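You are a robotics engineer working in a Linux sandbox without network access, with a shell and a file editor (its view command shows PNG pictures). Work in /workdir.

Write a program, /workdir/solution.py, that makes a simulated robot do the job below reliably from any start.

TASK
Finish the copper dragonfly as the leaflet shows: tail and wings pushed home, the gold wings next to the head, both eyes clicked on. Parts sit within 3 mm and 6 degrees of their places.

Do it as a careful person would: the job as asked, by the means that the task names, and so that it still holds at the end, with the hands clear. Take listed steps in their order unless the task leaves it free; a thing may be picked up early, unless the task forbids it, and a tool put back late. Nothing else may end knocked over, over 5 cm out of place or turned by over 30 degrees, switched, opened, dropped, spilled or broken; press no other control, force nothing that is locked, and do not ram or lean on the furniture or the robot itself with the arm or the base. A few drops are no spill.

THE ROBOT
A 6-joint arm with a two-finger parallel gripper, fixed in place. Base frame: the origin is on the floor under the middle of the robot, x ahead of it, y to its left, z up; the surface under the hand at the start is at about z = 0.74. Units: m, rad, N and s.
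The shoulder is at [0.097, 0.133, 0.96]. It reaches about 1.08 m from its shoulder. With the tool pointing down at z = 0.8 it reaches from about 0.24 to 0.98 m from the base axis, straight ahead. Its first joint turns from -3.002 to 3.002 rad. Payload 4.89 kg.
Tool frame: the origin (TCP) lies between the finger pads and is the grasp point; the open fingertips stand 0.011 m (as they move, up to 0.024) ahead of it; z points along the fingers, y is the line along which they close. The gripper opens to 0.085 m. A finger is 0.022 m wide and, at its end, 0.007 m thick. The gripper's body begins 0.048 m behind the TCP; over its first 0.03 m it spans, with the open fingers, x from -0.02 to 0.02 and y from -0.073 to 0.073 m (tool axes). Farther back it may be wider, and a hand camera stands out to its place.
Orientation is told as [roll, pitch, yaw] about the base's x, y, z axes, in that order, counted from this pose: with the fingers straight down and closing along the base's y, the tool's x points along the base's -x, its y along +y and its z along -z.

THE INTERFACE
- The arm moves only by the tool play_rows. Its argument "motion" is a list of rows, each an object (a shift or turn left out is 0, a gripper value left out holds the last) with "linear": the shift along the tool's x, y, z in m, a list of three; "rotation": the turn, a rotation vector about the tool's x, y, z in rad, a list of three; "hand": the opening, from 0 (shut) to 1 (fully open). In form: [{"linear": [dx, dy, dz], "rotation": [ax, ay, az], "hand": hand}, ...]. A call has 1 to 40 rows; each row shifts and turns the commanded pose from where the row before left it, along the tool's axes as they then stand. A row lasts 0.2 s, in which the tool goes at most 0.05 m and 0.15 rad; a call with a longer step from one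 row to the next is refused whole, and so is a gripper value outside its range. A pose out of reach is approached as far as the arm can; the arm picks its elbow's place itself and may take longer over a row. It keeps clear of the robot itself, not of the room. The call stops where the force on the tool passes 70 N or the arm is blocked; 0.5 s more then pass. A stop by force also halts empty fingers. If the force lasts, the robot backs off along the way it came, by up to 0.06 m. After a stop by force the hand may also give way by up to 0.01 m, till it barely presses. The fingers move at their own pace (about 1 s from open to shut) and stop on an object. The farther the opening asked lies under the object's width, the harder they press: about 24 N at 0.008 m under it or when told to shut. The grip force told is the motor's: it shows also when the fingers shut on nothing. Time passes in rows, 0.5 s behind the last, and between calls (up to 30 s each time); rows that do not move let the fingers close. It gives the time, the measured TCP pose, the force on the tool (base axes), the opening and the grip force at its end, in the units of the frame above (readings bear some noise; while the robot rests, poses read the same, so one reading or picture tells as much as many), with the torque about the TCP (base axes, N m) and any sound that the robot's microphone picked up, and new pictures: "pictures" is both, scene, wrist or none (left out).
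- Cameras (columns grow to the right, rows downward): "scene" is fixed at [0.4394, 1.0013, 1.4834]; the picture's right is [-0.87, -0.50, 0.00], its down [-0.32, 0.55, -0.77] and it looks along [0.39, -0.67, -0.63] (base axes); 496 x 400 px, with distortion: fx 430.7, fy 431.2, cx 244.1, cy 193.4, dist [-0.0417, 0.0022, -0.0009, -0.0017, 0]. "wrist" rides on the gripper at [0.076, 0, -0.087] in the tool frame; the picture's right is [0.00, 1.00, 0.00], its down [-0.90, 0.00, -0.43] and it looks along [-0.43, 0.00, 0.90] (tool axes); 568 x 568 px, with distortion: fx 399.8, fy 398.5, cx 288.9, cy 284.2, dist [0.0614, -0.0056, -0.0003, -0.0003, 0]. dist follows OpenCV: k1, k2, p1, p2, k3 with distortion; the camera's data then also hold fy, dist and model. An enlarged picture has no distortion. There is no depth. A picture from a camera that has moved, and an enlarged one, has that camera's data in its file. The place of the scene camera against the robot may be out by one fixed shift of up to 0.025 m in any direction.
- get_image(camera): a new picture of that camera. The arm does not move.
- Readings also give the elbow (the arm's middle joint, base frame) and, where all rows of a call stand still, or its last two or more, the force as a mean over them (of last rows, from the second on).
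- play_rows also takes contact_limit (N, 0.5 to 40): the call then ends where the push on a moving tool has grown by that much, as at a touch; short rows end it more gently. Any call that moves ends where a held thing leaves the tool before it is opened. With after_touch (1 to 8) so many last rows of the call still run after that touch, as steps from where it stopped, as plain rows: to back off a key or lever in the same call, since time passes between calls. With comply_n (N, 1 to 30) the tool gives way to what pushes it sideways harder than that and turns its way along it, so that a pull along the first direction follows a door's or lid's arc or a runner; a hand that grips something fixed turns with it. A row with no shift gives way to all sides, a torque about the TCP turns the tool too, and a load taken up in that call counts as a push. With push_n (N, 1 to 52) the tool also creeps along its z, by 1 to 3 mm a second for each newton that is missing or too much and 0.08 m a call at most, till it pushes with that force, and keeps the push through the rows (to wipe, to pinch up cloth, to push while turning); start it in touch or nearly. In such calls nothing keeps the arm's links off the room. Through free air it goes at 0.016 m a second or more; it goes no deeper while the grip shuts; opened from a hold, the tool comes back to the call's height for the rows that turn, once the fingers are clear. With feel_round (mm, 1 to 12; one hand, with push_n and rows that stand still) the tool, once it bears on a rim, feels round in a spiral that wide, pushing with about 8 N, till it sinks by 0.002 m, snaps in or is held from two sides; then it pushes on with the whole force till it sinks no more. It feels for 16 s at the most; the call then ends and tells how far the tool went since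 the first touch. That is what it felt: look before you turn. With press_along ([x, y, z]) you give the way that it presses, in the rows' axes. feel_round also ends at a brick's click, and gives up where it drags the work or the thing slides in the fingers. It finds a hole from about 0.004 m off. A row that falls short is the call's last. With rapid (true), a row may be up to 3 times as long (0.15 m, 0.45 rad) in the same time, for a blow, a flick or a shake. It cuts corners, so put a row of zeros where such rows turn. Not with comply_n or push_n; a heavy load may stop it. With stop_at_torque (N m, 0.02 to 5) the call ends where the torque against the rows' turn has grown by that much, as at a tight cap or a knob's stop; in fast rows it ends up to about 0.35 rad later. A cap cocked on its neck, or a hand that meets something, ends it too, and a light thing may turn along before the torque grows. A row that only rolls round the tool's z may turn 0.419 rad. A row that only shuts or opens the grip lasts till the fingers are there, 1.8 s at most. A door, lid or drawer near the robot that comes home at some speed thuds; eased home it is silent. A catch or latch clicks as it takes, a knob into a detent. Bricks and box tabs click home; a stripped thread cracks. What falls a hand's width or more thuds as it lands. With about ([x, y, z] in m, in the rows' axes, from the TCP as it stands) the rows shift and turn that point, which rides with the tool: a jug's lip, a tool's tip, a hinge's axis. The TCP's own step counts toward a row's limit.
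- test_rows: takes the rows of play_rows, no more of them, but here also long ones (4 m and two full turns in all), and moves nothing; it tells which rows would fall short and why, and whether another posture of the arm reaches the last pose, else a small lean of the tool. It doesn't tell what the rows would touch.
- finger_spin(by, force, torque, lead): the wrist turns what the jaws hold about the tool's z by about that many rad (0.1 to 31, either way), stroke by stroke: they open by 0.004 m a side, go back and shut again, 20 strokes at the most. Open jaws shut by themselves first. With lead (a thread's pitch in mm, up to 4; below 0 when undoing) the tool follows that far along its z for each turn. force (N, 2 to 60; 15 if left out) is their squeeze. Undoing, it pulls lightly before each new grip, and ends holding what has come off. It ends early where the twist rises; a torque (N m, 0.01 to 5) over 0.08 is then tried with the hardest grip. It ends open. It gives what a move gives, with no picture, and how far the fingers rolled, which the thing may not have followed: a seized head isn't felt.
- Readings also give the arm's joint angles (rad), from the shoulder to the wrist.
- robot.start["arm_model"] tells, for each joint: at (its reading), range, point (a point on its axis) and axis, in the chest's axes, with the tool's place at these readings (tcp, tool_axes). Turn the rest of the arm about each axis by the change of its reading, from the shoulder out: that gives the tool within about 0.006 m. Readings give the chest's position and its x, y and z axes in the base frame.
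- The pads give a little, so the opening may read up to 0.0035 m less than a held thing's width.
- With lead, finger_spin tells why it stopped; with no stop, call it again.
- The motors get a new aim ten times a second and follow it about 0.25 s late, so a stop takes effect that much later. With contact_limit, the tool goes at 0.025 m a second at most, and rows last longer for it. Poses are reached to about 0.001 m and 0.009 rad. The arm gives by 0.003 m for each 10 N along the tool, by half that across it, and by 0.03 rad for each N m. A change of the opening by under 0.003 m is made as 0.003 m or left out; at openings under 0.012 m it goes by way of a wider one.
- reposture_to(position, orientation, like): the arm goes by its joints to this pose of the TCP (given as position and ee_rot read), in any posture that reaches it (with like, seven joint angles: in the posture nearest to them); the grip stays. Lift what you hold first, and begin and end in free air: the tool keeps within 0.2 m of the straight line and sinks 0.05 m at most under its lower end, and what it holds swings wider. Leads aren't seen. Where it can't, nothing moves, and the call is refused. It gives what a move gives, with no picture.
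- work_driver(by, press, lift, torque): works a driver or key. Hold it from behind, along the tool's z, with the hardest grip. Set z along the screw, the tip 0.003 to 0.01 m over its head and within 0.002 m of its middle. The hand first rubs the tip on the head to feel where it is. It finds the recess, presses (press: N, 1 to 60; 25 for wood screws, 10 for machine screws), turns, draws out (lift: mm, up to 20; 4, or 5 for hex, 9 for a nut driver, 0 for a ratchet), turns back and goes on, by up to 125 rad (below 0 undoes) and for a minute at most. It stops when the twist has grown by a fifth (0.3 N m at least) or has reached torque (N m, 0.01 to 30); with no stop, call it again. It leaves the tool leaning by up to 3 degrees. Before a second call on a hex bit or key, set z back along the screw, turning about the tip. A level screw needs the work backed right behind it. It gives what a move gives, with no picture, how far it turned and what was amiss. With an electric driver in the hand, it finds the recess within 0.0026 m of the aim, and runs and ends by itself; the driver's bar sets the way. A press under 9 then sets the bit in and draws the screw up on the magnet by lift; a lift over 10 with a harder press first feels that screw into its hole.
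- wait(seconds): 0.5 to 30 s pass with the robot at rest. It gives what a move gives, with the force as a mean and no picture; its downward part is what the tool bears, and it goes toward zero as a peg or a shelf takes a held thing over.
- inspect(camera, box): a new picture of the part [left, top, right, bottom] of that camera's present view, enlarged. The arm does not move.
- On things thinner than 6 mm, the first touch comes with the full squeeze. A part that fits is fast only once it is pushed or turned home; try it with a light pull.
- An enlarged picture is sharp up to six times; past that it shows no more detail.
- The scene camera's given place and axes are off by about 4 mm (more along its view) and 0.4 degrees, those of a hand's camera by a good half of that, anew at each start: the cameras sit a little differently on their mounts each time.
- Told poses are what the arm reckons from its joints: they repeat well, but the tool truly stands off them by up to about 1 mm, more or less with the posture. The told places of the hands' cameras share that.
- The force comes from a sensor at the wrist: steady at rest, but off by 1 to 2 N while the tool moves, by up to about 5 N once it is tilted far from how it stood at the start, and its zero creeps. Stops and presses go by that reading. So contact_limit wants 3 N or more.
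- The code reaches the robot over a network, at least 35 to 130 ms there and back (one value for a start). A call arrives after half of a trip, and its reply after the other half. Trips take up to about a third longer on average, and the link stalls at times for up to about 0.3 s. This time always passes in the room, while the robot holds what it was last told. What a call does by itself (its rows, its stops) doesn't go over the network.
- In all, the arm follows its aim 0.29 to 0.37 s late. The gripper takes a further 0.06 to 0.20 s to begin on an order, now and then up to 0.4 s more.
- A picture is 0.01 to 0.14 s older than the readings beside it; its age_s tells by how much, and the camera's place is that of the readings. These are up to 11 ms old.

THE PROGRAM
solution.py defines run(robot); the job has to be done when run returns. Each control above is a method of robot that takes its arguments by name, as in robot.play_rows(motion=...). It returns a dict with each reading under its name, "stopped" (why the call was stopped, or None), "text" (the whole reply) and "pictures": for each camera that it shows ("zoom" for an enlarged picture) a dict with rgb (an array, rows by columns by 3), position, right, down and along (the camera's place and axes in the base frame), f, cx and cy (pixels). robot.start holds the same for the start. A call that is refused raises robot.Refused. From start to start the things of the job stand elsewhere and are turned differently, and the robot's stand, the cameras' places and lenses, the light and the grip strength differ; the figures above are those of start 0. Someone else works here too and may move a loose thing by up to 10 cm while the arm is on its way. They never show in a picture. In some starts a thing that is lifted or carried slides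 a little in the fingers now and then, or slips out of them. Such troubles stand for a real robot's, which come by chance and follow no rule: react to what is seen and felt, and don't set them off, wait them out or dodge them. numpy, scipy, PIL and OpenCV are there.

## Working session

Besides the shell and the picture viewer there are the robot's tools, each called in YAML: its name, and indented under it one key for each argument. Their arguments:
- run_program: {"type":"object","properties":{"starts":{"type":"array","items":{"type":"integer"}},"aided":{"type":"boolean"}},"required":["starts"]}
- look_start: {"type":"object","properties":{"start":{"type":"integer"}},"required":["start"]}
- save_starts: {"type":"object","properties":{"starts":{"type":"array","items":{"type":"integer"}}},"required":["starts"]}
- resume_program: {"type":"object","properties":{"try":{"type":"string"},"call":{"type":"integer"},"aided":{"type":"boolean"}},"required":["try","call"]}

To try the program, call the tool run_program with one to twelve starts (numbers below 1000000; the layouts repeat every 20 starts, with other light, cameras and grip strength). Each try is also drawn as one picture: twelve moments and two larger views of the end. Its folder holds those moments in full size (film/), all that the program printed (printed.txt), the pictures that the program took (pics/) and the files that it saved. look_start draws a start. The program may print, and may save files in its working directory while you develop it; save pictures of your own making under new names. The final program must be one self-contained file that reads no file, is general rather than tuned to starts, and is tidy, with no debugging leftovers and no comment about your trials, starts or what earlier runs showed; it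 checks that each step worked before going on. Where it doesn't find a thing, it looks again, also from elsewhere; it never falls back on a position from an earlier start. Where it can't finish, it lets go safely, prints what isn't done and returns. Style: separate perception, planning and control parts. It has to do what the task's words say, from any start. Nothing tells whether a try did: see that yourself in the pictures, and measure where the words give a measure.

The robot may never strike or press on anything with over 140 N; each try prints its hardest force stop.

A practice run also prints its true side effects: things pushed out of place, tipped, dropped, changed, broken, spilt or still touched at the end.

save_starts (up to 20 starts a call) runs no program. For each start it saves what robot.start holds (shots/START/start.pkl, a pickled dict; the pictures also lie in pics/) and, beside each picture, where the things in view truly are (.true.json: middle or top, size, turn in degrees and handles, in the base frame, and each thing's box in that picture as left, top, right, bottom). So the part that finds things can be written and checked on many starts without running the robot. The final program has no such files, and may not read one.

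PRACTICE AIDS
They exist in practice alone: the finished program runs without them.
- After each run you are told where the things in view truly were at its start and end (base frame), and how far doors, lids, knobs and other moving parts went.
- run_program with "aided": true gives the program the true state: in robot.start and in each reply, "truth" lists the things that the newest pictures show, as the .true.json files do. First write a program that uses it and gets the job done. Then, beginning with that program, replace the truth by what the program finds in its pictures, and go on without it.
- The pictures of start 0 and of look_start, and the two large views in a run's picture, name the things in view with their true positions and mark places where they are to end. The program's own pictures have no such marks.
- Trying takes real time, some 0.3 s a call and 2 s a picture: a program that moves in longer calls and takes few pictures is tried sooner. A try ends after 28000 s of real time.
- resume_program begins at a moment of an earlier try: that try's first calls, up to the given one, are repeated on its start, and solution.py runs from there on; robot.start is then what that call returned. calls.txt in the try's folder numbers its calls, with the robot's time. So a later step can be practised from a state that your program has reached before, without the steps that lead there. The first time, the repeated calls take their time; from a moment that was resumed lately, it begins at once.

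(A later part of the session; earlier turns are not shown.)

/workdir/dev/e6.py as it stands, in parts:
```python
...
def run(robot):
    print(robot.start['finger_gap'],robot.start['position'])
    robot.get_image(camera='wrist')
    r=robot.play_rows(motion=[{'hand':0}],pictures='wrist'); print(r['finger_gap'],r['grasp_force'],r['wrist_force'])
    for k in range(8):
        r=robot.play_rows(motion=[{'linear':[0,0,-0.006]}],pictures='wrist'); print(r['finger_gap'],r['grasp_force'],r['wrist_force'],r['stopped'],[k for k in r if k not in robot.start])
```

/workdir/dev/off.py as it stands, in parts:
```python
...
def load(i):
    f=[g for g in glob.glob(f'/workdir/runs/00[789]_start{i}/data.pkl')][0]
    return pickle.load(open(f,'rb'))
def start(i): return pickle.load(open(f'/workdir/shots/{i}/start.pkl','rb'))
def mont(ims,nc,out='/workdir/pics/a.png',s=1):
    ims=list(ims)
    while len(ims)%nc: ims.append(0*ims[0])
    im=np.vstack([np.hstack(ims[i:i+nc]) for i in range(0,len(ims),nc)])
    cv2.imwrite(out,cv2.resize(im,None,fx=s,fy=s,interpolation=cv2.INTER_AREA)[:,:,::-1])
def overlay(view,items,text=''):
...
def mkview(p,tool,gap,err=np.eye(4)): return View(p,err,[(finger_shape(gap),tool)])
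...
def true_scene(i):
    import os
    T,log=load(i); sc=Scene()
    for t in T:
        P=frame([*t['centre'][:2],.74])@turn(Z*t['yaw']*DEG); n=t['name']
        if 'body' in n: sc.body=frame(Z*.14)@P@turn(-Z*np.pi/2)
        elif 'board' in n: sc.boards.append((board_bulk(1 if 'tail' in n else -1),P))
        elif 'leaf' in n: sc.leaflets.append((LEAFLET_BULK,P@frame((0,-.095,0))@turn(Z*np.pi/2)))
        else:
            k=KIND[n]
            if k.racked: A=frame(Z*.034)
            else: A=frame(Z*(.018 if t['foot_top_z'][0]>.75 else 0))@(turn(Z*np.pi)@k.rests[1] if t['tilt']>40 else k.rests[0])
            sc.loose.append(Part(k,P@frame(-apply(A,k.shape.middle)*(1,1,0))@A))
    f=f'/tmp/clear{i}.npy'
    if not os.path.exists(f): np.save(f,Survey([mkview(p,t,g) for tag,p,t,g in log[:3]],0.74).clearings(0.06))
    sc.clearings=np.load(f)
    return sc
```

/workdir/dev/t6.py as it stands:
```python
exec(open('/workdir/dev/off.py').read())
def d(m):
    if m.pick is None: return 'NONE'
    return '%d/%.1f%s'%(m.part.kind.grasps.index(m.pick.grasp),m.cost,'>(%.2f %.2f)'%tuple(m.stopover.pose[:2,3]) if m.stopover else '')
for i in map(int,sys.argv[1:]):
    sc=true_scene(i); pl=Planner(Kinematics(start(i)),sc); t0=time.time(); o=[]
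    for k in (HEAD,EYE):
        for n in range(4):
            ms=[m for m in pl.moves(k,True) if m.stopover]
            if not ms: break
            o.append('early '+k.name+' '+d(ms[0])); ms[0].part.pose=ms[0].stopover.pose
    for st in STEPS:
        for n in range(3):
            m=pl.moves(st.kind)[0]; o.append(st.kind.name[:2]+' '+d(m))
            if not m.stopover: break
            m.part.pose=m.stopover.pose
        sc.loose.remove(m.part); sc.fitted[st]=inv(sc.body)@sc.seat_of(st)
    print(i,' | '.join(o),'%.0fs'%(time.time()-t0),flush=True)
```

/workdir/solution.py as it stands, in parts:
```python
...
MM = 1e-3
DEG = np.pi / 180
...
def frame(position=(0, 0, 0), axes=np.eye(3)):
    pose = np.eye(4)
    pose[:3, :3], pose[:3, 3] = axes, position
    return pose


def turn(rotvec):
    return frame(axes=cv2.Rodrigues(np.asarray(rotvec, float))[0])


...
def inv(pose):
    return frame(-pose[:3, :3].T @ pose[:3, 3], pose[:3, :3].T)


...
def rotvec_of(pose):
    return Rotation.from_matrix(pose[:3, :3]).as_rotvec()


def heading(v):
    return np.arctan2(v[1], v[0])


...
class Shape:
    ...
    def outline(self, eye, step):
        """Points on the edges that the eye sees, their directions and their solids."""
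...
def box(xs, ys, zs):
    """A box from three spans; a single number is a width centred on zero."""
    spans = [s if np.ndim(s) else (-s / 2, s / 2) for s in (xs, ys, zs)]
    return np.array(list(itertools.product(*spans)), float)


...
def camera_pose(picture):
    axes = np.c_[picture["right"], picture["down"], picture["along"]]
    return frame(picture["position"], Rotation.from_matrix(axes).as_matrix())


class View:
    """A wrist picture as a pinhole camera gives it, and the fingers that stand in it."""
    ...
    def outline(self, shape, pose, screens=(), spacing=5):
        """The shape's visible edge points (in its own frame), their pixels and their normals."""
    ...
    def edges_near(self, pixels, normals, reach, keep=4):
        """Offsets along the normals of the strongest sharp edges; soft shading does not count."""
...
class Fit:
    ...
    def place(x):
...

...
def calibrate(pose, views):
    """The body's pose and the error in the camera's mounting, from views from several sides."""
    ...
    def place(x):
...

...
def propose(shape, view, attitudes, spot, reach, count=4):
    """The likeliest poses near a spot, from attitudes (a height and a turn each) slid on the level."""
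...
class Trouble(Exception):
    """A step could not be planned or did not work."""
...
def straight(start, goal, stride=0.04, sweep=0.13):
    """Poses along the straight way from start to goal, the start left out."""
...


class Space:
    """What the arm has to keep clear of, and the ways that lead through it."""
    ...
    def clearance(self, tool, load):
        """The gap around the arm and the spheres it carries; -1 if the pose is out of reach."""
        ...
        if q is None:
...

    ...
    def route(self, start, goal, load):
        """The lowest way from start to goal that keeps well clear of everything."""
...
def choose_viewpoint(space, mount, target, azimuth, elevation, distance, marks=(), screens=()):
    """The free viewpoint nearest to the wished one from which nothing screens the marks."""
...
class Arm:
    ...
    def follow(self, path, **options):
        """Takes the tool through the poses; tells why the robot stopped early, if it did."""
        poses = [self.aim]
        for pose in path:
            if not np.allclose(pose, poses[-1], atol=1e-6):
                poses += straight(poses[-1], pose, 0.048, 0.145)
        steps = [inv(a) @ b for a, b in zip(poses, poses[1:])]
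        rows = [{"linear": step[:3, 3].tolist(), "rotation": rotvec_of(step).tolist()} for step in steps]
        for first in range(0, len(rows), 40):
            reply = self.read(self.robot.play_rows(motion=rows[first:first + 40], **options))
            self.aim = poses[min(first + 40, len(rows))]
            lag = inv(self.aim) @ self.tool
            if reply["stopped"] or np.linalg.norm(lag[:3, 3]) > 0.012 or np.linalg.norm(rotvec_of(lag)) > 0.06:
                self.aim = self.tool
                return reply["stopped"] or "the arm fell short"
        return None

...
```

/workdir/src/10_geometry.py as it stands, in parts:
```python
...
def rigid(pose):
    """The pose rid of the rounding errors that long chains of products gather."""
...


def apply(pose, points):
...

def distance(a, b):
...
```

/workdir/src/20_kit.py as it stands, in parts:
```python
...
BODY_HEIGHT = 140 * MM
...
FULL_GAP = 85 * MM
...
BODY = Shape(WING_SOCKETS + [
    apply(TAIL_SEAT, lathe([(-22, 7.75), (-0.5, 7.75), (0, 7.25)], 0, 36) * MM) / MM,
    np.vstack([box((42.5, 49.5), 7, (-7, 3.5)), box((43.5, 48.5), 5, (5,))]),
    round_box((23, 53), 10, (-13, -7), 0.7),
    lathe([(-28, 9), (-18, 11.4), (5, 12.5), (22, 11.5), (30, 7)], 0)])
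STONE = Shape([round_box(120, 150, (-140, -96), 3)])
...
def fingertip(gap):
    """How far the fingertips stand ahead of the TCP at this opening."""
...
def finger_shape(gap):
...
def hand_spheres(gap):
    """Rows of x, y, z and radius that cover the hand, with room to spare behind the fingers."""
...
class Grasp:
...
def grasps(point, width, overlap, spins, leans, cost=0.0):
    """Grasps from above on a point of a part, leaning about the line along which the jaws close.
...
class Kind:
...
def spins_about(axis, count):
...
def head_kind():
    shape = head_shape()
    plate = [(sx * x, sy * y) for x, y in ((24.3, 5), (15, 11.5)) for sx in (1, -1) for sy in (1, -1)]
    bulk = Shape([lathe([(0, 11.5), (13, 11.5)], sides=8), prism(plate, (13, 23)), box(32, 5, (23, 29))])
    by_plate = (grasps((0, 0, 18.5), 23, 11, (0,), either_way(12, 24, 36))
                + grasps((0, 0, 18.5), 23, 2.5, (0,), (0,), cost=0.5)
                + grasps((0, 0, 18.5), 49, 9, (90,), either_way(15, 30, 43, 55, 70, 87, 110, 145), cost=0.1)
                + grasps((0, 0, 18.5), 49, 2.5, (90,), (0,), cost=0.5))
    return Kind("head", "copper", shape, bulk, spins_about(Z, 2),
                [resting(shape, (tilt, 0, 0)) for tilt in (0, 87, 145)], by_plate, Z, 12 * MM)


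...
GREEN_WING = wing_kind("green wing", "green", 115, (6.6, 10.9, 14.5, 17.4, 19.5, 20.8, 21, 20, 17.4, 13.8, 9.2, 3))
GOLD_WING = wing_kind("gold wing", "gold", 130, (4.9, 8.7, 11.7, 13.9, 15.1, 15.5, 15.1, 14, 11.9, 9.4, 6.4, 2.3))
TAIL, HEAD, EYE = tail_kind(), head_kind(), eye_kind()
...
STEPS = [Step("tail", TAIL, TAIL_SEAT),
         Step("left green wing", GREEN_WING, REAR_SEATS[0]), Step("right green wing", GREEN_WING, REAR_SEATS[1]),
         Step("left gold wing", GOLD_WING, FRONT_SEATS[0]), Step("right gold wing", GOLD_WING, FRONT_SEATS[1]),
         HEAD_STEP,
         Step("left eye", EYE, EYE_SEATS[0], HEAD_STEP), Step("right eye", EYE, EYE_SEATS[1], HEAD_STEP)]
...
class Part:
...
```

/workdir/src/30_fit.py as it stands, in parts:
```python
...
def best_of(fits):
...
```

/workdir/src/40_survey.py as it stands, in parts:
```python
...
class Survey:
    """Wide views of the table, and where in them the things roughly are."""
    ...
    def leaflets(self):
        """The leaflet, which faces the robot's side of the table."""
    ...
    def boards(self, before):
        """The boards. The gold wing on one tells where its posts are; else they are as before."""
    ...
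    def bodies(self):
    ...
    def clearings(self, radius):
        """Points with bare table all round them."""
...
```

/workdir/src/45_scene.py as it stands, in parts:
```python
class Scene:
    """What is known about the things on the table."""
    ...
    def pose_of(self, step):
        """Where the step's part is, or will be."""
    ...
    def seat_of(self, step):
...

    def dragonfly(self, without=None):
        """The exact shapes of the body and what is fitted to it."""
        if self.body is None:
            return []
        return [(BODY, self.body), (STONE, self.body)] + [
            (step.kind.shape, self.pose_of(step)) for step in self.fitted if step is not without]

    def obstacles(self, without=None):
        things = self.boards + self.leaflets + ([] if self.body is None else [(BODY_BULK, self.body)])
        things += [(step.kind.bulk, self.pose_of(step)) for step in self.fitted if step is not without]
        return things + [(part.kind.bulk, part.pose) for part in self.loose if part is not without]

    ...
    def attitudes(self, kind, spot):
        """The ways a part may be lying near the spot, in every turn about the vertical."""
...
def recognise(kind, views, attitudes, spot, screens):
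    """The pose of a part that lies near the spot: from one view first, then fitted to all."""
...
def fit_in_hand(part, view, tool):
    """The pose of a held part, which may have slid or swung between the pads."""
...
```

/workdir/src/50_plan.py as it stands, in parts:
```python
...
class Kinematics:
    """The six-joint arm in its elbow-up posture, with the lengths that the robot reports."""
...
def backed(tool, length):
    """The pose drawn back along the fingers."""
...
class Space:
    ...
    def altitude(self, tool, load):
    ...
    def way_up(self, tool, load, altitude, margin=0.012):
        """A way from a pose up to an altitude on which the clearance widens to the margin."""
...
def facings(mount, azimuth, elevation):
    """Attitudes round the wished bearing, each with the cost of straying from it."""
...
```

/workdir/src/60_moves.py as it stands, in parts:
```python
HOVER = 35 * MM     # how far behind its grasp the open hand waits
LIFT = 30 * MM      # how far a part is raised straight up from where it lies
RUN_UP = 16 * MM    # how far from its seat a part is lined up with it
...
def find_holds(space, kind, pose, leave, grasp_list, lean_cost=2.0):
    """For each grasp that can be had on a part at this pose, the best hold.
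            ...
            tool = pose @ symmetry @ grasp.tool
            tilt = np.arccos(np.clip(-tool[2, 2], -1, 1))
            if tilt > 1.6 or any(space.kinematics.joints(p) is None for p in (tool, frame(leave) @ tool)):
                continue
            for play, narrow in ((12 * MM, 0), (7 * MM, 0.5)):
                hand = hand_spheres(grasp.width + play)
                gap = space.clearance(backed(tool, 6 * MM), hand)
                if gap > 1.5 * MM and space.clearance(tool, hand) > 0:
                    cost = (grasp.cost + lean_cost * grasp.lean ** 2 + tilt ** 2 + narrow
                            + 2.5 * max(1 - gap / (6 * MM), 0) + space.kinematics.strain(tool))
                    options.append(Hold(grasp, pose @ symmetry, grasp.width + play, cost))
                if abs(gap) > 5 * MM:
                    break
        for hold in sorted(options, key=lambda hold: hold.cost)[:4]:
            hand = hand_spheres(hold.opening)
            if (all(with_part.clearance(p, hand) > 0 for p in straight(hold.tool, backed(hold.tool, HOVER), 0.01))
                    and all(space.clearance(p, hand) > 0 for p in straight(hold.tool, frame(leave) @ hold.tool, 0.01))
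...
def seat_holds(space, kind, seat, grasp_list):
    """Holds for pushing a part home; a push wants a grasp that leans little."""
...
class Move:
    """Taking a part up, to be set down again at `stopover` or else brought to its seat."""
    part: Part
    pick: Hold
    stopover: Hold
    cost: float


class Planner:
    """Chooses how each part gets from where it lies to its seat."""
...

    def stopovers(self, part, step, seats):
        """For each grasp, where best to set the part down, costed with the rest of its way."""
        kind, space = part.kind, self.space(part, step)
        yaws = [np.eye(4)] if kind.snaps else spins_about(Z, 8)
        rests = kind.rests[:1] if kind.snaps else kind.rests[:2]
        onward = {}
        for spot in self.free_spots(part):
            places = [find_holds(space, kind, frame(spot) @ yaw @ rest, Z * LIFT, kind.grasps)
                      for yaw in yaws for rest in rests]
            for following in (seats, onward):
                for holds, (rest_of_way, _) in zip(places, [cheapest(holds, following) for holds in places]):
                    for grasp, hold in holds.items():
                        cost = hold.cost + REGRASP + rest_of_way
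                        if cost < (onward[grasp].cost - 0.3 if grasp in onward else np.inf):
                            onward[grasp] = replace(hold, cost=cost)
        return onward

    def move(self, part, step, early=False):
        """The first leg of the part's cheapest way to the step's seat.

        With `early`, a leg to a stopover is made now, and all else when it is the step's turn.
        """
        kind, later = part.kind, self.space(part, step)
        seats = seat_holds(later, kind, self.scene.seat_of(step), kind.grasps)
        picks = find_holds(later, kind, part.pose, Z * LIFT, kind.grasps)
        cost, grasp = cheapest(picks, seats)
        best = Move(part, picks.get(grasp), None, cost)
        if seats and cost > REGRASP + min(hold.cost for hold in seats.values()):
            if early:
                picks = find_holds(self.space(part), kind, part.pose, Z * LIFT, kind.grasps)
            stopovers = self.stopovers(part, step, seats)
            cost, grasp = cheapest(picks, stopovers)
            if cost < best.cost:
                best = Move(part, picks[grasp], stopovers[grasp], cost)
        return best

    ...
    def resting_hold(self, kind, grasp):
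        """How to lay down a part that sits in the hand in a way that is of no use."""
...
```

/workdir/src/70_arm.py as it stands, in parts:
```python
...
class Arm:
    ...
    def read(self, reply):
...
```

View /workdir/pics/a.png

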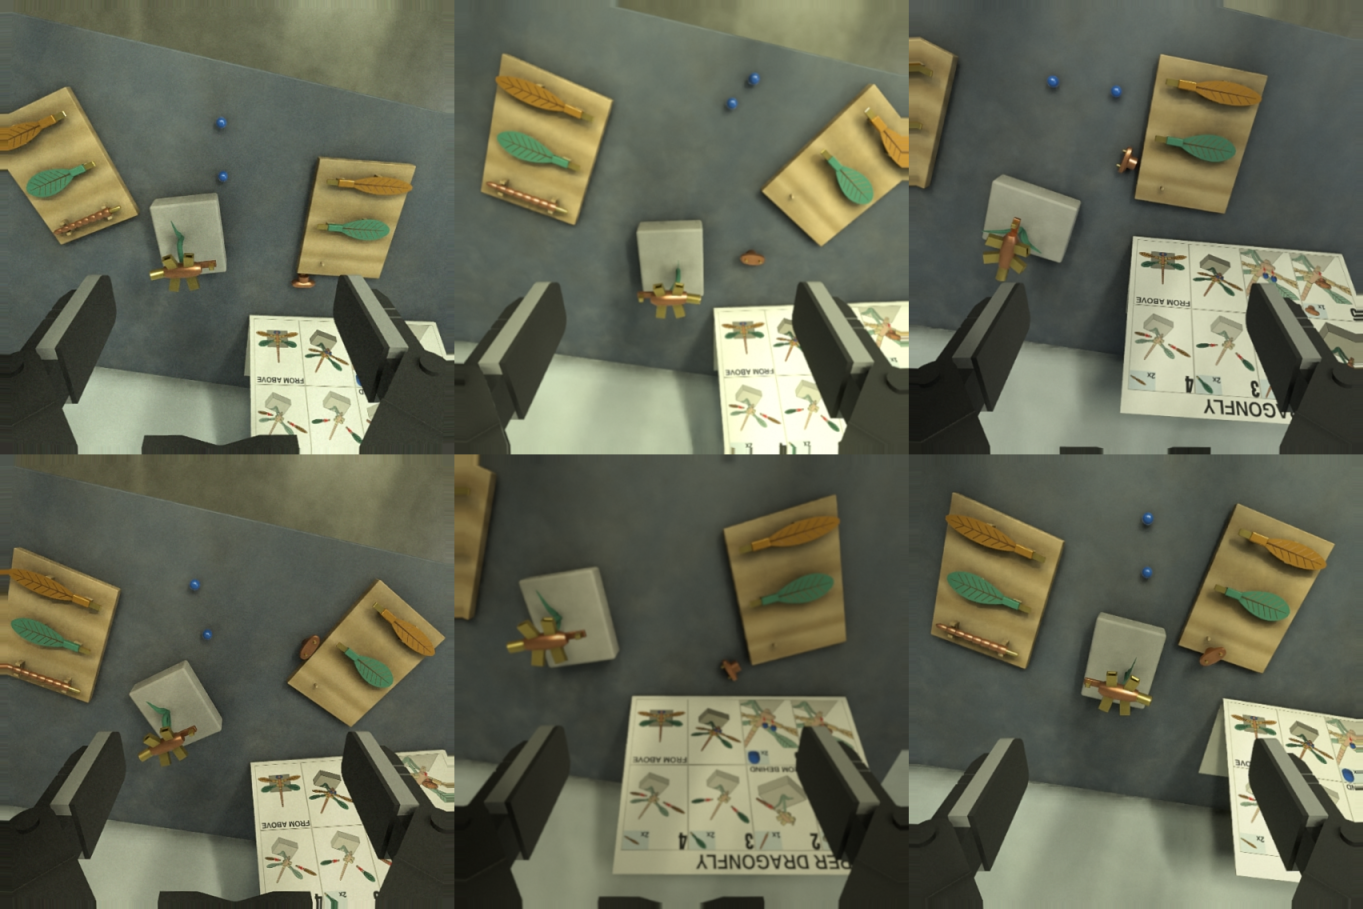

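```bash
cd /workdir && cat > /tmp/a.py <<'E'
exec(open('/workdir/dev/off.py').read())
CAL=pickle.load(open('/workdir/dev/cal.pkl','rb'))
ims=[]; H={}
for i in (15,1,17,2):
    sc=true_scene(i); kin=Kinematics(start(i)); pl=Planner(kin,sc); h=[p for p in sc.loose if p.kind is HEAD][0]
    T,log=load(i); tag,p,t,g=[l for l in log[7:] if 'head' in l[0]['name']][0]; v=mkview(p,t,g,CAL[i])
    f=recognise(HEAD,[v],sc.attitudes(HEAD,h.middle),h.middle,[]); print(i,f.score,f.pose[:3,2],h.pose[:3,2],(apply(f.pose,HEAD.shape.corners)[:,2].min()-.74)/MM)
    ims.append(overlay(v,[(HEAD.shape,f.pose)]+sc.boards))
mont(ims,4,s=.7)
E
python3 /tmp/a.py | sed 's/np.float64//g'
```

```text
15 0.9509433962264151 [0.97 0.25 0.05] [-0.96 -0.26  0.05] 0.20277969139348428
1 0.7962962962962963 [ 0.7  -0.71  0.05] [ 0.69 -0.72  0.05] 1.1206611441987313
17 0.875 [-0.22 -0.97  0.05] [-0.22 -0.97  0.05] 0.9413045149209154
2 0.811965811965812 [-0.19  0.98  0.04] [-0.19  0.98  0.05] 2.0218478772974224
```

View /workdir/pics/a.png

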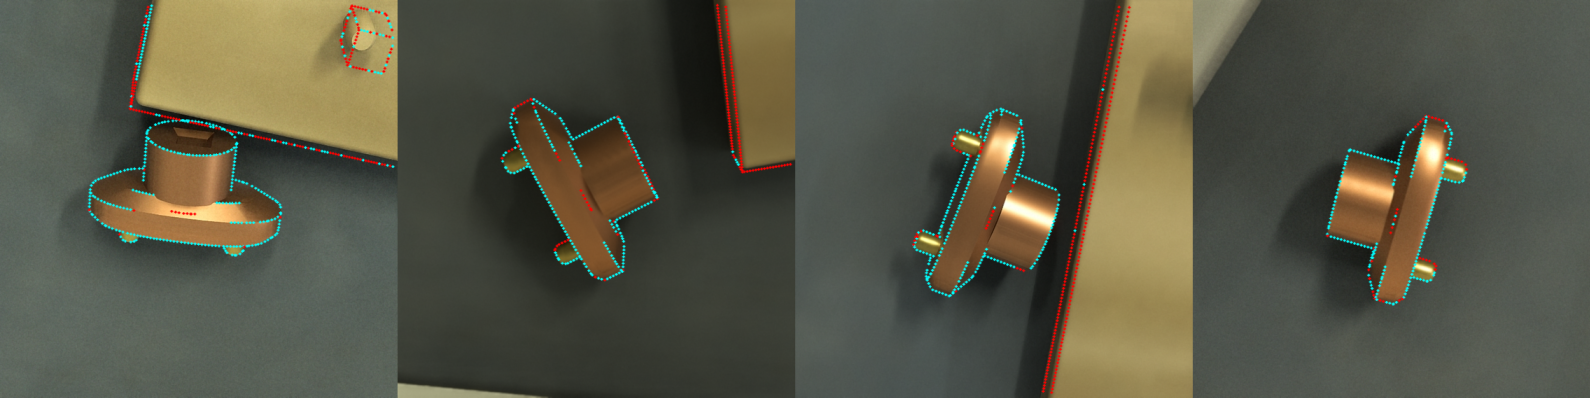

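```bash
cd /workdir && python3 - <<'E'
s=open('/workdir/src/20_kit.py').read()
a=s.index("    by_plate = ("); b=s.index('''    return Kind("head"''')
s=s[:a]+'''    by_sides = (grasps((0, 0, 18.5), 23, 11, (0,), either_way(12, 24, 36))
                + grasps((0, 0, 18.5), 23, 2, (0,), either_way(12, 24), cost=1))
    by_ends = (grasps((0, 0, 18.5), 49, 9, (90,), either_way(15, 30, 43, 55), cost=0.1)
               + grasps((0, 0, 18.5), 49, 4, (90,), either_way(70, 87, 110, 122, 145), cost=0.4))
    by_collar = grasps((0, 0, -1), 22, 4, 90 + np.array(either_way(18, 32)), (90, -90), cost=1)
'''+s[b:]
s=s.replace("for tilt in (0, 87, 145)], by_plate, Z","for tilt in (0, 87, 145)], by_sides + by_ends + by_collar, Z")
open('/workdir/src/20_kit.py','w').write(s)
s=open('/workdir/src/60_moves.py').read()
s=s.replace("lean_cost * grasp.lean ** 2","lean_cost * min(grasp.lean ** 2, 1)")
s=s.replace('''                            onward[grasp] = replace(hold, cost=cost)
''','''                            onward[grasp] = replace(hold, cost=cost)
            if onward.keys() & picks.keys():
                break
''').replace("def stopovers(self, part, step, seats):","def stopovers(self, part, step, picks, seats):").replace("self.stopovers(part, step, seats)","self.stopovers(part, step, picks, seats)")
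open('/workdir/src/60_moves.py','w').write(s)
s=open('/workdir/dev/off.py').read()
s=s.replace("turn(Z*np.pi)@k.rests[1]","turn(Z*np.pi*(i!=15))@k.rests[1]")
open('/workdir/dev/off.py','w').write(s)
E
cat > src/70_arm.py <<'E'


# ======================================================================================
# Control
# ======================================================================================

class Arm:
    """The robot's calls, in terms of poses in the base frame."""

    TOOL_DOWN = np.diag([-1.0, 1.0, -1.0])

    def __init__(self, robot):
        self.robot = robot
        self.held = None  # the part in the hand, its pose in the tool's frame
        self.heard = ""
        self.read(robot.start)
        self.aim = self.tool
        self.lens = robot.start["pictures"]["wrist"]
        self.told_mount = inv(self.tool) @ camera_pose(self.lens)
        self.mount_error = np.eye(4)

    @property
    def mount(self):
        return self.told_mount @ self.mount_error

    @property
    def load(self):
        hand = hand_spheres(round(self.gap, 3))
        if self.held is None:
            return hand
        skin = apply(self.held.pose, self.held.kind.skin)
        return np.vstack([hand, np.c_[skin, np.zeros(len(skin))]])

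    @property
    def in_hand(self):
        """The shapes that ride in front of the camera, with their poses in the tool's frame."""
        return [(finger_shape(self.gap), np.eye(4))] + ([(self.held.kind.shape, self.held.pose)] if self.held else [])

    def read(self, reply):
        axes = Rotation.from_euler("xyz", reply["ee_rot"]).as_matrix() @ self.TOOL_DOWN
        self.tool = frame(reply["position"], axes)
        self.force, self.gap = np.array(reply["wrist_force"]), reply["finger_gap"]
        self.heard += "".join(line for line in reply.get("text", "").splitlines() if line.startswith("heard"))
        return reply

    def play(self, rows, **options):
        reply = self.read(self.robot.play_rows(motion=rows, **options))
        if reply["stopped"]:
            self.aim = self.tool
        if self.held and ("left the tool" in (reply["stopped"] or "") or self.gap < 3 * MM):
            name, self.held = self.held.kind.name, None
            raise Trouble(f"the {name} slipped out of the fingers")
        return reply["stopped"]

    def follow(self, path, **options):
        """Takes the tool through the poses; tells why the robot stopped early, if it did."""
        poses = [self.aim]
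        for pose in map(rigid, path):
            if not np.allclose(pose, poses[-1], atol=1e-6):
                poses += straight(poses[-1], pose, 0.048, 0.145)[:-1] + [pose]
        steps = [inv(a) @ b for a, b in zip(poses, poses[1:])]
        rows = [{"linear": step[:3, 3].tolist(), "rotation": rotvec_of(step).tolist()} for step in steps]
        for first in range(0, len(rows), 40):
            self.aim = poses[min(first + 40, len(rows))]
            stopped = self.play(rows[first:first + 40], **options)
            if stopped:
                return stopped
        return None

    def travel(self, path, **options):
        stopped = self.follow(path, **options)
        if stopped or distance(self.aim, self.tool) > 0.01:
            raise Trouble(f"a move was cut short ({stopped})")

    def go(self, space, goal):
        """Goes over everything to the goal, feeling its way down."""
        up, across, down = space.route(self.aim, goal, self.load)
        high = sum(space.altitude(pose, self.load) > Space.SKY for pose in down)
        self.travel(up + across + down[:high])
        self.travel(down[high:], contact_limit=6)

    def slide(self, goal, stride=0.015, **options):
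        return self.follow(straight(self.aim, goal, stride), **options)

    def settle(self, goal, point):
        """In free air, goes to the goal and nudges the given point of the tool right onto its place."""
        self.travel(straight(self.aim, goal, 0.005), contact_limit=6)
        for _ in range(3):
            miss = apply(goal, point) - apply(self.tool, point)
            if np.linalg.norm(miss) < 0.5 * MM:
                break
            self.follow([frame(0.7 * miss) @ self.aim])

    def grip(self, gap):
        self.play([{"hand": float(np.clip(gap / FULL_GAP, 0, 1))}])

    def release(self, opening):
        self.held = None
        self.grip(opening)

    def view(self, picture):
        return View(picture, self.mount_error, [(shape, self.tool @ pose) for shape, pose in self.in_hand])

    def look(self):
        return self.view(self.robot.get_image(camera="wrist")["pictures"]["wrist"])

    def look_at(self, points, margin):
        """An enlarged view of the points and a margin around them."""
        seen = apply(inv(self.tool @ self.mount), np.atleast_2d(points))
        depth = np.maximum(seen[:, 2:], 0.03)
        pixels = seen[:, :2] / depth * self.lens["f"] + (self.lens["cx"], self.lens["cy"])
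        width = min(self.lens["rgb"].shape[:2])
        pad = margin / depth * self.lens["f"]
        low, high = np.clip([(pixels - pad).min(0), (pixels + pad).max(0)], 0, width)
        side = int(np.clip((high - low).max(), width / 6, width))
        left, top = map(int, np.clip((low + high - side) / 2, 0, width - side))
        reply = self.robot.inspect(camera="wrist", box=[left, top, left + side, top + side])
        return self.view(reply["pictures"]["zoom"])
E
cat > src/75_scout.py <<'E'


class Scout:
    """Carries the wrist camera about and keeps the scene up to date."""

    # Rounds of wide views: the radius and azimuth of the middle of each, and the camera's elevation.
    ROUNDS = [[(0.68, -0.25, 1.33), (0.68, 0.3, 1.33), (0.68, 0.85, 1.33),
               (0.95, 0.65, 1.12), (0.95, 0.25, 1.12), (0.95, -0.15, 1.12)],
              [(0.85, -0.5, 1.3), (0.55, 0.0, 1.4), (0.55, 0.6, 1.4), (0.85, 1.0, 1.3),
               (0.9, 0.5, 1.3), (0.9, 0.05, 1.3), (0.8, 0.25, 0.9)]]

    def __init__(self, arm, scene, planner):
        self.arm, self.scene, self.planner = arm, scene, planner
        self.table_colour = None
        self.calibrated = False

    def bearings(self, spot, aside, elevation):
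        return facings(self.arm.mount, heading(spot) + aside, elevation)

    def move_to_see(self, marks, attitudes, away, screens=()):
        arm, space = self.arm, self.planner.space()
        arm.go(space, choose_viewpoint(space, arm.load, arm.mount, attitudes, marks, away, list(screens), arm.in_hand))

    # ---- The whole table ----

    def survey(self, stations):
        views = []
        for radius, azimuth, elevation in stations:
            spot = np.array([radius * np.cos(azimuth), radius * np.sin(azimuth), self.scene.table])
            self.move_to_see(spot[None], self.bearings(spot, 0, elevation), 0.6)
            views.append(self.arm.look())
        survey = Survey(views, self.scene.table, self.table_colour)
        self.table_colour = survey.table_colour
        return survey

    def missing(self, kind):
        """How many parts of a kind are not accounted for."""
        parts = self.scene.loose + ([self.arm.held] if self.arm.held else [])
        return (sum(step.kind is kind and step not in self.scene.fitted for step in STEPS)
                - sum(part.kind is kind for part in parts))

    def take_stock(self):
        """Finds everything afresh, with a second round of views for what the first one misses."""
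        scene, earlier = self.scene, self.scene.loose
        for number, stations in enumerate(self.ROUNDS):
            survey = self.survey(stations)
            if number == 0:
                scene.loose, scene.clearings = [], survey.clearings(0.06)
                scene.leaflets, scene.boards = survey.leaflets(), survey.boards(scene.boards)
                body_found = False
            body_found = body_found or any(self.find_body(pose[:3, 3]) for pose in survey.bodies())
            if body_found:
                for kind in (TAIL, GREEN_WING, GOLD_WING, HEAD, EYE):
                    self.find_parts(kind, survey)
                if not any(self.missing(step.kind) for step in STEPS):
                    return
        if not body_found:
            raise Trouble("the body is not to be seen")

    # ---- The body and what is fitted to it ----

    def body_view(self, pose, attitudes, margin):
        marks = apply(pose, BODY.centres)
        self.move_to_see(marks, attitudes, 0.2)
        return self.arm.look_at(marks, margin)

    def find_body(self, spot):
        scene = self.scene
        view = self.body_view(frame(spot), self.bearings(spot, 0, 1.35), 0.05)
        attitudes = [frame(Z * spot[2]) @ spin for spin in spins_about(Z, 60)]
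        fit = best_of(refine(BODY, guess.pose, [view], (5, 5, 5, 0.1, 0.1, 5), 5 * MM, screens=scene.fitted_to(guess.pose))
                      for guess in propose(BODY, view, attitudes, spot, 0.04))
        if fit.score > LIKELY and not self.calibrated:
            views = [view] + [self.body_view(fit.pose, self.bearings(spot, aside, elevation), 0.025)
                              for aside, elevation in ((1.5, 1.1), (0, 0.65), (-1.5, 1.1))]
            fit, error = calibrate(fit.pose, views)
            if fit.score < SURE:
                return False
            self.arm.mount_error, self.calibrated = error, True
            scene.table = fit.pose[2, 3] - BODY_HEIGHT
        if fit.score > LIKELY:
            scene.body = fit.pose
        return fit.score > LIKELY

    def track_body(self, view, least=LIKELY):
        """Corrects the body's pose by a view; false if the body is not where it was."""
        scene = self.scene
        fit = refine(BODY, scene.body, [view], (3, 3, 0.3, 0.02, 0.02, 2), 4 * MM, screens=scene.fitted_to(scene.body))
        if fit.score > least:
            scene.body = fit.pose
        return fit.score > least

    def track_fitted(self, step, view, lifts=(0,)):
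        """Measures a fitted part, which may stand off its seat by about any of the lifts."""
        scene, kind = self.scene, step.kind
        seat, along = scene.seat_of(step), np.abs(kind.axis)
        spread = np.r_[0.1 + 2 * along, (0.3, 0.3, 2) if kind is HEAD else (0.5, 0.5, 0.5)]
        fits = []
        for lift in lifts:
            fits.append(refine(kind.shape, seat @ frame(kind.axis * lift), [view], spread, 2.5 * MM,
                               seat[:3, :3], seat[:3, 3], scene.dragonfly(without=step)))
            if fits[-1].score > SURE:
                break
        if best_of(fits).score > LIKELY:
            scene.fitted[step] = rigid(inv(scene.body) @ best_of(fits).pose)
        return best_of(fits).score > LIKELY

    def sight_seat(self, step, tool):
        """Measures the step's seat from above, with the hand turned as it will be there."""
        body = self.scene.body
        attitudes = [(0, tool[:3, :3])] + [(cost + 2, axes) for cost, axes in self.bearings(body[:3, 3], 0, 1.3)]
        view = self.body_view(body, attitudes, 0.03)
        if not self.track_body(view):
            raise Trouble("the body is not where it was")
        if step.on and not self.track_fitted(step.on, view):
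            raise Trouble(f"the {step.on.name} is not on its seat")

    def inspect(self, steps):
        """Measures how the steps' parts sit: wings and tail from above, head and eyes from low down."""
        scene = self.scene
        for upright, group in itertools.groupby(steps, lambda step: step.kind.axis[2] > 0):
            unseen = list(group)
            for aside in (0, 0.8):
                if upright:
                    attitudes = facings(self.arm.mount, heading(-scene.body[:3, 0]) + aside, 0.65)
                    attitudes = [(cost + 8 * max(-axes[2, 2] - 0.8, 0), axes) for cost, axes in attitudes]
                else:
                    attitudes = self.bearings(scene.body[:3, 3], aside, 1.35)
                view = self.body_view(scene.body, attitudes, 0.035 if upright else 0.055)
                if not self.track_body(view):
                    raise Trouble("the body is not where it was")
                unseen = [step for step in unseen
                          if not self.track_fitted(step, view, np.arange(0, step.kind.depth + MM, 3 * MM))]
                if not unseen:
                    break
            for step in unseen:
                del scene.fitted[step]
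            if unseen:
                raise Trouble(f"the {unseen[0].name} is not on its seat")

    # ---- Loose parts ----

    def part_view(self, marks, aside, elevation, margin):
        self.move_to_see(marks, self.bearings(marks.mean(0), aside, elevation), 0.33,
                         self.scene.dragonfly() + self.scene.leaflets)
        return self.arm.look_at(marks, margin)

    def find_part(self, kind, spot):
        """Looks from two sides for a part of this kind near the spot, and enters it in the scene."""
        scene, marks = self.scene, spot + box(30, 30, (0,)) * MM
        views = [self.part_view(marks, aside, elevation, kind.size / 2 + 0.015)
                 for aside, elevation in ((0, 1.35), (0.8, 0.95))]
        fit = recognise(kind, views, scene.attitudes(kind, spot), spot, scene.dragonfly())
        part = Part(kind, fit.pose)
        if fit.score > LIKELY and all(np.linalg.norm(part.middle - other.middle) > 0.01 for other in scene.loose):
            scene.loose.append(part)
        return part in scene.loose

    def find_parts(self, kind, survey):
        scene, tried = self.scene, []
        while self.missing(kind) and len(tried) < 5:
            known = scene.fitted_to(scene.body) + [(BODY, scene.body)] + scene.leaflets
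            known += [(part.kind.bulk, part.pose) for part in scene.loose]
            spots = [spot for spot in survey.spots(kind.colour, 0.03 if kind.racked else 0.015, known)
                     if all(np.linalg.norm(spot - other) > 0.025 for other in tried)]
            if not spots:
                break
            tried.append(spots[0])
            self.find_part(kind, spots[0])

    def track_part(self, part, view):
        """Corrects a loose part's pose by a view."""
        fit = refine(part.kind.shape, part.pose, [view], (3, 3, 0.5, 0.5, 0.5, 2), 4 * MM, screens=self.scene.dragonfly())
        if fit.score < LIKELY:
            raise Trouble(f"the {part.kind.name} is not where it was")
        part.pose = fit.pose

    def track_held(self, view):
        arm = self.arm
        bare = copy.copy(view)
        bare.hand = view.hand[:1]
        fit = fit_in_hand(arm.held, bare, arm.tool)
        if fit.score > 0.45:
            arm.held.pose = rigid(fit.pose)
            view.hand = bare.hand + [(arm.held.kind.shape, arm.tool @ fit.pose)]
        return fit.score > 0.45

    def look_in_hand(self, *others):
        arm = self.arm
        view = arm.look_at(np.vstack([apply(arm.tool @ arm.held.pose, arm.held.kind.skin), *others]), 0.018)
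        if not self.track_held(view):
            raise Trouble(f"the {arm.held.kind.name} is not to be made out in the fingers")
        return view
E
cat > src/80_job.py <<'E'


class Job:
    """Works through the leaflet's steps, checking each and starting over from what it sees."""

    HOME = 1.3 * MM   # a part that stands off its seat by less is home
    SETBACKS = 7      # how many are borne in one step

    def __init__(self, robot):
        self.arm, self.scene = Arm(robot), Scene()
        self.planner = Planner(Kinematics(robot.start), self.scene)
        self.scout = Scout(self.arm, self.scene, self.planner)
        self.snapped = set()
        self.in_doubt = True

    # ---- Taking and laying down ----

    def close_on(self, part, hold, space):
        """Brings the open hand onto a part, correcting by a last look from close by, and grips it."""
        arm = self.arm
        arm.grip(hold.opening)
        arm.go(space, backed(hold.tool, HOVER))
        part.pose = hold.pose
        self.scout.track_part(part, arm.look_at(apply(part.pose, part.kind.skin), 0.015))
        tool = part.pose @ hold.grasp.tool
        arm.settle(backed(tool, 0.022), Z * 0.02)
        arm.slide(backed(arm.aim, -0.022), 2.5 * MM, contact_limit=4)
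        if distance(arm.tool, tool) > 3.5 * MM:
            raise Trouble(f"the fingers met something on the way to the {part.kind.name}")
        arm.grip(0)
        if abs(arm.gap - hold.grasp.width) > 3 * MM:
            arm.grip(hold.opening)
            raise Trouble(f"the fingers did not close on the {part.kind.name} as they should")
        in_hand = inv(arm.tool) @ part.pose
        arm.held = Part(part.kind, rigid(frame(-Y * (in_hand @ hold.grasp.tool)[1, 3]) @ in_hand))

    def take(self, move):
        arm, part = self.arm, move.part
        self.scout.track_part(part, self.scout.part_view(apply(part.pose, part.kind.skin), 0, 1.35, 0.02))
        self.close_on(part, move.pick, self.planner.space())
        self.scene.loose.remove(part)
        arm.travel(straight(arm.aim, frame(Z * LIFT) @ arm.aim, 0.008))
        self.scout.look_in_hand()

    def let_go(self, opening):
        self.arm.release(opening)
        self.arm.travel(straight(self.arm.aim, backed(self.arm.aim, HOVER), 0.005), contact_limit=5)

    def lay_down(self, hold):
        """Lowers the held part until it touches, and lets go."""
        arm, kind = self.arm, self.arm.held.kind
        arm.go(self.planner.space(), frame(Z * LIFT) @ hold.pose @ inv(arm.held.pose))
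        self.scout.look_in_hand()
        tool = hold.pose @ inv(arm.held.pose)
        arm.travel(straight(arm.aim, frame(Z * 0.006) @ tool, 0.005), contact_limit=5)
        if not arm.slide(frame(-Z * 0.03) @ tool, MM, contact_limit=3):
            raise Trouble(f"there is no table under the {kind.name}")
        self.let_go(hold.opening)
        if not self.scout.find_part(kind, apply(hold.pose, kind.shape.middle)):
            raise Trouble(f"the {kind.name} did not stay where it was laid")

    # ---- Fitting ----

    def present_grasp(self):
        return Grasp(inv(self.arm.held.pose), round(self.arm.gap, 3))

    def seat_hold(self, step):
        grasp = self.present_grasp()
        return seat_holds(self.planner.space(step), step.kind, self.scene.seat_of(step), [grasp]).get(grasp)

    def standing_off(self, step, pose):
        return apply(inv(self.scene.seat_of(step)), pose[:3, 3]) @ step.kind.axis

    def push(self, step):
        """Pushes the held part along its seat's axis until it resists; tells how far off it stands."""
        arm, kind = self.arm, step.kind
        axis = self.scene.seat_of(step)[:3, :3] @ kind.axis
        way = self.standing_off(step, arm.tool @ arm.held.pose) + 0.012
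        arm.heard = ""
        arm.slide(frame(-axis * way) @ arm.aim, MM, contact_limit=17 if kind.snaps else 7)
        if kind.snaps and "snap" in arm.heard:
            self.snapped.add(step)
            return 0.0
        if kind.snaps:
            self.scout.look_in_hand()
        return self.standing_off(step, arm.tool @ arm.held.pose)

    def insert(self, step):
        """Brings the held part to its seat and pushes it home."""
        arm, scene, scout, kind = self.arm, self.scene, self.scout, step.kind
        hold = self.seat_hold(step)
        if hold:
            scout.sight_seat(step, hold.tool)
            scout.look_in_hand()
            hold = self.seat_hold(step)
        if not hold:
            return self.lay_down(self.planner.resting_hold(kind, self.present_grasp()))
        symmetry = inv(scene.seat_of(step)) @ hold.pose

        def before_seat(gap, aside=(0, 0)):
            shift = kind.axis * (kind.depth + gap) + (aside[0] * Y + aside[1] * np.cross(kind.axis, Y)) * MM
            return scene.seat_of(step) @ symmetry @ frame(shift) @ inv(arm.held.pose)

        arm.go(self.planner.space(), before_seat(RUN_UP))
        for aside in ((0, 0), (0, 1.5), (0, -1.5), (1.5, 0), (-1.5, 0)):
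            arm.travel(straight(arm.aim, before_seat(8 * MM), 0.005), contact_limit=6)
            view = scout.look_in_hand(apply(scene.body, BODY.centres))
            scout.track_body(view, SURE)
            arm.settle(before_seat(4 * MM, aside), apply(arm.held.pose, -kind.axis * kind.depth * kind.racked))
            if self.push(step) < kind.depth / 2:
                scene.fitted[step] = inv(scene.body) @ scene.seat_of(step)
                return self.let_go(hold.opening)
        raise Trouble(f"the {step.name} does not go in")

    def push_again(self, step):
        """Takes hold of a part that stands off its seat and pushes it on."""
        part, space = Part(step.kind, self.scene.pose_of(step)), self.planner.space(step)
        holds = find_holds(space, part.kind, part.pose, np.zeros(3), part.kind.grasps)
        if not holds:
            raise Trouble(f"the {step.name} is out of the fingers' reach")
        hold = min(holds.values(), key=lambda hold: hold.cost)
        self.close_on(part, hold, self.planner.space())
        self.push(step)
        self.let_go(hold.opening)

    def press(self, step):
        """Presses on top of an eye with the shut fingers."""
        arm, space = self.arm, self.planner.space(step)
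        top = apply(self.scene.pose_of(step), Z * step.kind.shape.corners[:, 2].max())
        tools = [frame(top) @ spin @ turn(Y * (np.pi + lean * DEG)) @ frame((np.sign(lean) * 0.006, 0, -fingertip(0)))
                 for lean in either_way(12, 24) for spin in spins_about(Z, 12)]
        tool = next((tool for tool in tools if min(space.clearance(frame(Z * height) @ tool, hand_spheres(0))
                                                   for height in (-0.001, 0.03)) > 4 * MM), None)
        if tool is None:
            raise Trouble(f"the {step.name} is out of the fingers' reach")
        arm.grip(0)
        arm.go(self.planner.space(), frame(Z * 0.012) @ tool)
        if arm.slide(frame(-Z * 0.02) @ tool, MM, contact_limit=24):
            self.snapped.add(step)
        arm.travel([frame(Z * 0.025) @ tool])

    # ---- The whole job ----

    def is_done(self, step):
        return (step in self.scene.fitted and self.standing_off(step, self.scene.pose_of(step)) < self.HOME
                and (step in self.snapped or not step.kind.snaps))

    def open_steps(self):
        return [step for step in STEPS if not self.is_done(step)]

    def make_way(self):
        """Moves out the small parts that the wings would make hard to reach."""
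        for kind in (HEAD, EYE):
            for _ in range(2):
                move = next((move for move in self.planner.moves(kind, early=True) if move.stopover), None)
                if move is None:
                    break
                self.take(move)
                self.lay_down(move.stopover)

    def advance(self, step):
        if step in self.scene.fitted:
            (self.press if step.kind.snaps else self.push_again)(step)
        else:
            if not self.arm.held:
                moves = self.planner.moves(step.kind)
                if not moves or moves[0].pick is None:
                    raise Trouble(f"the {step.name} is {'out of reach' if moves else 'not to be seen'}")
                self.take(moves[0])
                if moves[0].stopover:
                    return self.lay_down(moves[0].stopover)
            self.insert(step)
        if step in self.scene.fitted:
            last = step is STEPS[-1] or not self.open_steps()
            self.scout.inspect([other for other in STEPS if other in self.scene.fitted
                                and (last or other.kind.axis @ step.kind.axis > 0)])

    def start_over(self):
        """Finds out anew how everything stands."""
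        arm = self.arm
        self.rise()
        if not arm.held:
            arm.grip(FULL_GAP)
        self.scout.take_stock()
        self.scout.inspect([step for step in STEPS if step in self.scene.fitted])
        if arm.held and (arm.held.kind is not self.open_steps()[0].kind or self.open_steps()[0] in self.scene.fitted):
            self.lay_down(self.planner.resting_hold(arm.held.kind, self.present_grasp()))
        if not arm.held and any(step.kind.racked for step in self.open_steps()):
            self.make_way()

    def rise(self):
        arm, space = self.arm, self.planner.space()
        way = space.way_up(arm.aim, arm.load, Space.SKY + 0.04, 0.003)
        arm.travel(way or straight(arm.aim, backed(arm.aim, HOVER)), contact_limit=8)

    def work(self):
        setbacks = dict.fromkeys(STEPS, 0)
        while self.in_doubt or self.open_steps():
            step = (self.open_steps() or STEPS)[0]
            setbacks[step] += 1
            if setbacks[step] > self.SETBACKS:
                return
            try:
                if self.in_doubt:
                    self.start_over()
                    self.in_doubt = False
                if self.open_steps():
                    self.advance(self.open_steps()[0])
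            except Trouble as trouble:
                print(f"Looking again, as {trouble}.")
                self.in_doubt = True

    def finish(self):
        try:
            if self.arm.held:
                self.lay_down(self.planner.resting_hold(self.arm.held.kind, self.present_grasp()))
            self.rise()
        except Trouble as trouble:
            print(f"Stopping here, as {trouble}.")
        left = [step.name for step in self.open_steps()]
        print("Not done: " + ", ".join(left) + "." if left else "The dragonfly is finished.")


def run(robot):
    job = Job(robot)
    job.work()
    job.finish()
E
python3 - <<'E'
s=open('/workdir/src/45_scene.py').read()
a=s.index("    def dragonfly("); b=s.index("    def obstacles(")
s=s[:a]+'''    def fitted_to(self, body, without=None):
        """The exact shapes of the fitted parts, if the body had this pose."""
        return [(step.kind.shape, body @ pose) for step, pose in self.fitted.items() if step is not without]

    def dragonfly(self, without=None):
        return [(BODY, self.body), (STONE, self.body)] + self.fitted_to(self.body, without)

'''+s[b:]
open('/workdir/src/45_scene.py','w').write(s)
E
cat > dev/hooks.py <<'E'


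# ---------------- dev hooks (not part of the final file) ----------------
import pickle, time, traceback, builtins
np.set_printoptions(precision=1, suppress=True, linewidth=200)
_LOG = open('log.txt', 'w'); _N = [0, 0]; _VIEWS = {}; _FITS = []
def _log(*a): builtins.print('[%d]' % _N[0], *a, file=_LOG, flush=True)
def print(*a): builtins.print('[%d]' % _N[0], *a); _log('!!', *a)
def _d(a, b):
    d = inv(a) @ b
    return '%s %s' % (d[:3, 3] / MM, rotvec_of(d) / DEG)
_NAMES = {id(BODY): 'body', **{id(k.shape): k.name for k in (TAIL, GREEN_WING, GOLD_WING, HEAD, EYE)}}
_refine = refine; _R = []
def refine(shape, pose, views, *a, **k):
    f = _refine(shape, pose, views, *a, **k)
    if id(shape) in _NAMES:
        sc = k.get('screens', a[4] if len(a) > 4 else ())
        _R.append((f, shape, views, sc, pose))
    return f
def _last(tag):
    if not _R: return 'nofit'
    f, shape, views, sc, p0 = max(_R, key=lambda r: r[0].score); n = len(_R); first = _R[0][4]; _R.clear(); cnt = []
    for v in views:
        im = v.rgb.copy(); _, px, nr = v.outline(shape, f.pose, sc); cnt.append(len(px))
        if len(px):
            for q, o in zip(px, np.abs(v.edges_near(px, nr, 4)).min(1) < 1.3):
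                cv2.circle(im, tuple(np.round(q * 16).astype(int)), 20, (0, 255, 255) if o else (255, 0, 0), -1, cv2.LINE_AA, 4)
        cv2.imwrite('o%03d_%s.jpg' % (v.num, tag.replace(' ', '')), im[:, :, ::-1])
    _FITS.append((tag, _NAMES[id(shape)], [v.num for v in views], first, f.pose, f.score))
    return 's=%.2f n=%s x%d' % (f.score, cnt, n)
def _wrap(cls, name, after=None, before=None):
    old = getattr(cls, name)
    def new(self, *a, **k):
        b = before(self, *a, **k) if before else None
        try: r = old(self, *a, **k)
        except Trouble:
            if after: after(self, 'TROUBLE', b, *a, **k)
            raise
        if after: after(self, r, b, *a, **k)
        return r
    setattr(cls, name, new)
def _view(s, r, b, p):
    r.num = _N[0]; _N[1] += 1
    _VIEWS[r.num] = ({**p, 'rgb': cv2.imencode('.png', np.asarray(p['rgb'], np.uint8))[1]}, s.tool, s.gap, s.mount_error, (s.held.kind.name, s.held.pose) if s.held else None)
_wrap(Arm, 'view', _view)
_wrap(Scout, 'survey', lambda s, r, b, st: _log('survey'))
_wrap(Scout, 'find_body', lambda s, r, b, spot: _log('find_body', r, _last('fb'), spot / MM, s.scene.table))
_wrap(Scout, 'find_part', lambda s, r, b, k, spot: _log('find_part', k.name, r, _last('fp'), spot / MM, *((s.scene.loose[-1].middle / MM, 'z', s.scene.loose[-1].pose[2, :3].round(2).tolist()) if r is True else ())))
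_wrap(Scout, 'track_body', lambda s, r, b, *a: _log('  body', r, _last('tb'), _d(b, s.scene.body)), lambda s, *a: s.scene.body)
_wrap(Scout, 'track_fitted', lambda s, r, b, st, *a: _log('  fitted', st.name, r, _last('tf' + st.name), _d(s.scene.seat_of(st), s.scene.pose_of(st))))
_wrap(Scout, 'track_part', lambda s, r, b, p, *a: _log('  part', p.kind.name, r or '', _last('tp'), _d(b, p.pose)), lambda s, p, *a: p.pose)
_wrap(Scout, 'track_held', lambda s, r, b, *a: _log('  held', r, _last('th'), _d(b, s.arm.held.pose), 'gap %.1f' % (s.arm.gap / MM)), lambda s, *a: s.arm.held.pose)
_wrap(Job, 'take', None, lambda s, m: _log('TAKE', m.part.kind.name, m.part.kind.grasps.index(m.pick.grasp), 'cost %.1f' % m.cost, 'stopover' if m.stopover else ''))
_wrap(Job, 'push', lambda s, r, b, st: _log('PUSH', st.name, r if isinstance(r, str) else '%.1f' % (r / MM), apply(inv(s.scene.seat_of(st)) @ s.arm.tool @ s.arm.held.pose, (0, 0, 0)) / MM if s.arm.held else '', 'F', s.scene.seat_of(st)[:3, :3].T @ (s.arm.force - b), s.arm.heard, _LAST[0]['grasp_force'], (_LAST[0]['stopped'] or '')[:70]), lambda s, st: s.arm.force)
for _n in ('lay_down', 'push_again', 'press'):
    _wrap(Job, _n, (lambda n: lambda s, r, b, *a: print(n, r or '', s.arm.heard))(_n))
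_LAST = [None]; _run = run
def run(robot):
    class W:
        start = robot.start; Refused = robot.Refused
        def __getattr__(s, k):
            def call(**kw):
                r = getattr(robot, k)(**kw); _N[0] += 1
                if k == 'play_rows':
                    _LAST[0] = r
                    h = [l for l in r['text'].splitlines() if l.startswith('heard')]
                    if r['stopped'] or h: _log('    stop:', (r['stopped'] or '')[:90], h or '')
                return r
            return call
    t0 = time.time(); c0 = time.process_time()
    try: _run(W())
    finally:
        pickle.dump((_VIEWS, _FITS), open('views.pkl', 'wb'))
        builtins.print('pictures', _N[1], 'real %.0f cpu %.0f' % (time.time() - t0, time.process_time() - c0))
E
cat src/*.py dev/hooks.py > solution.py; export OMP_NUM_THREADS=1; python3 dev/t6.py 15 1 > /tmp/o1 & python3 dev/t6.py 19 17; wait; cat /tmp/o1; df -h /workdir | tail -1
```

```text
19 early head 1/6.1>(0.68 -0.28) | ta 0/0.1 | gr 14/2.0 | gr 9/2.4 | go 14/2.0 | go 2/1.8 | he 10/2.8 | ey 1/0.5 | ey 3/0.5 24s
17 ta 0/0.5 | gr 0/0.9 | gr 0/0.9 | go 1/0.9 | go 1/0.9 | he 18/5.0 | ey 0/0.0 | ey 0/0.0 38s
15 early head 29/13.3>(0.76 -0.44) | ta 0/0.9 | gr 1/0.9 | gr 0/0.9 | go 8/1.5 | go 1/0.9 | he 18/4.5 | ey 3/1.4 | ey 1/0.5 41s
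1 early head 23/13.0>(0.72 0.12) | ta 0/0.1 | gr 0/0.9 | gr 0/0.9 | go 1/1.1 | go 1/0.9 | he 18/5.2 | ey 0/0.0 | ey 0/0.0 44s
/dev/vda        252G  2.2G   80G   3% /
```

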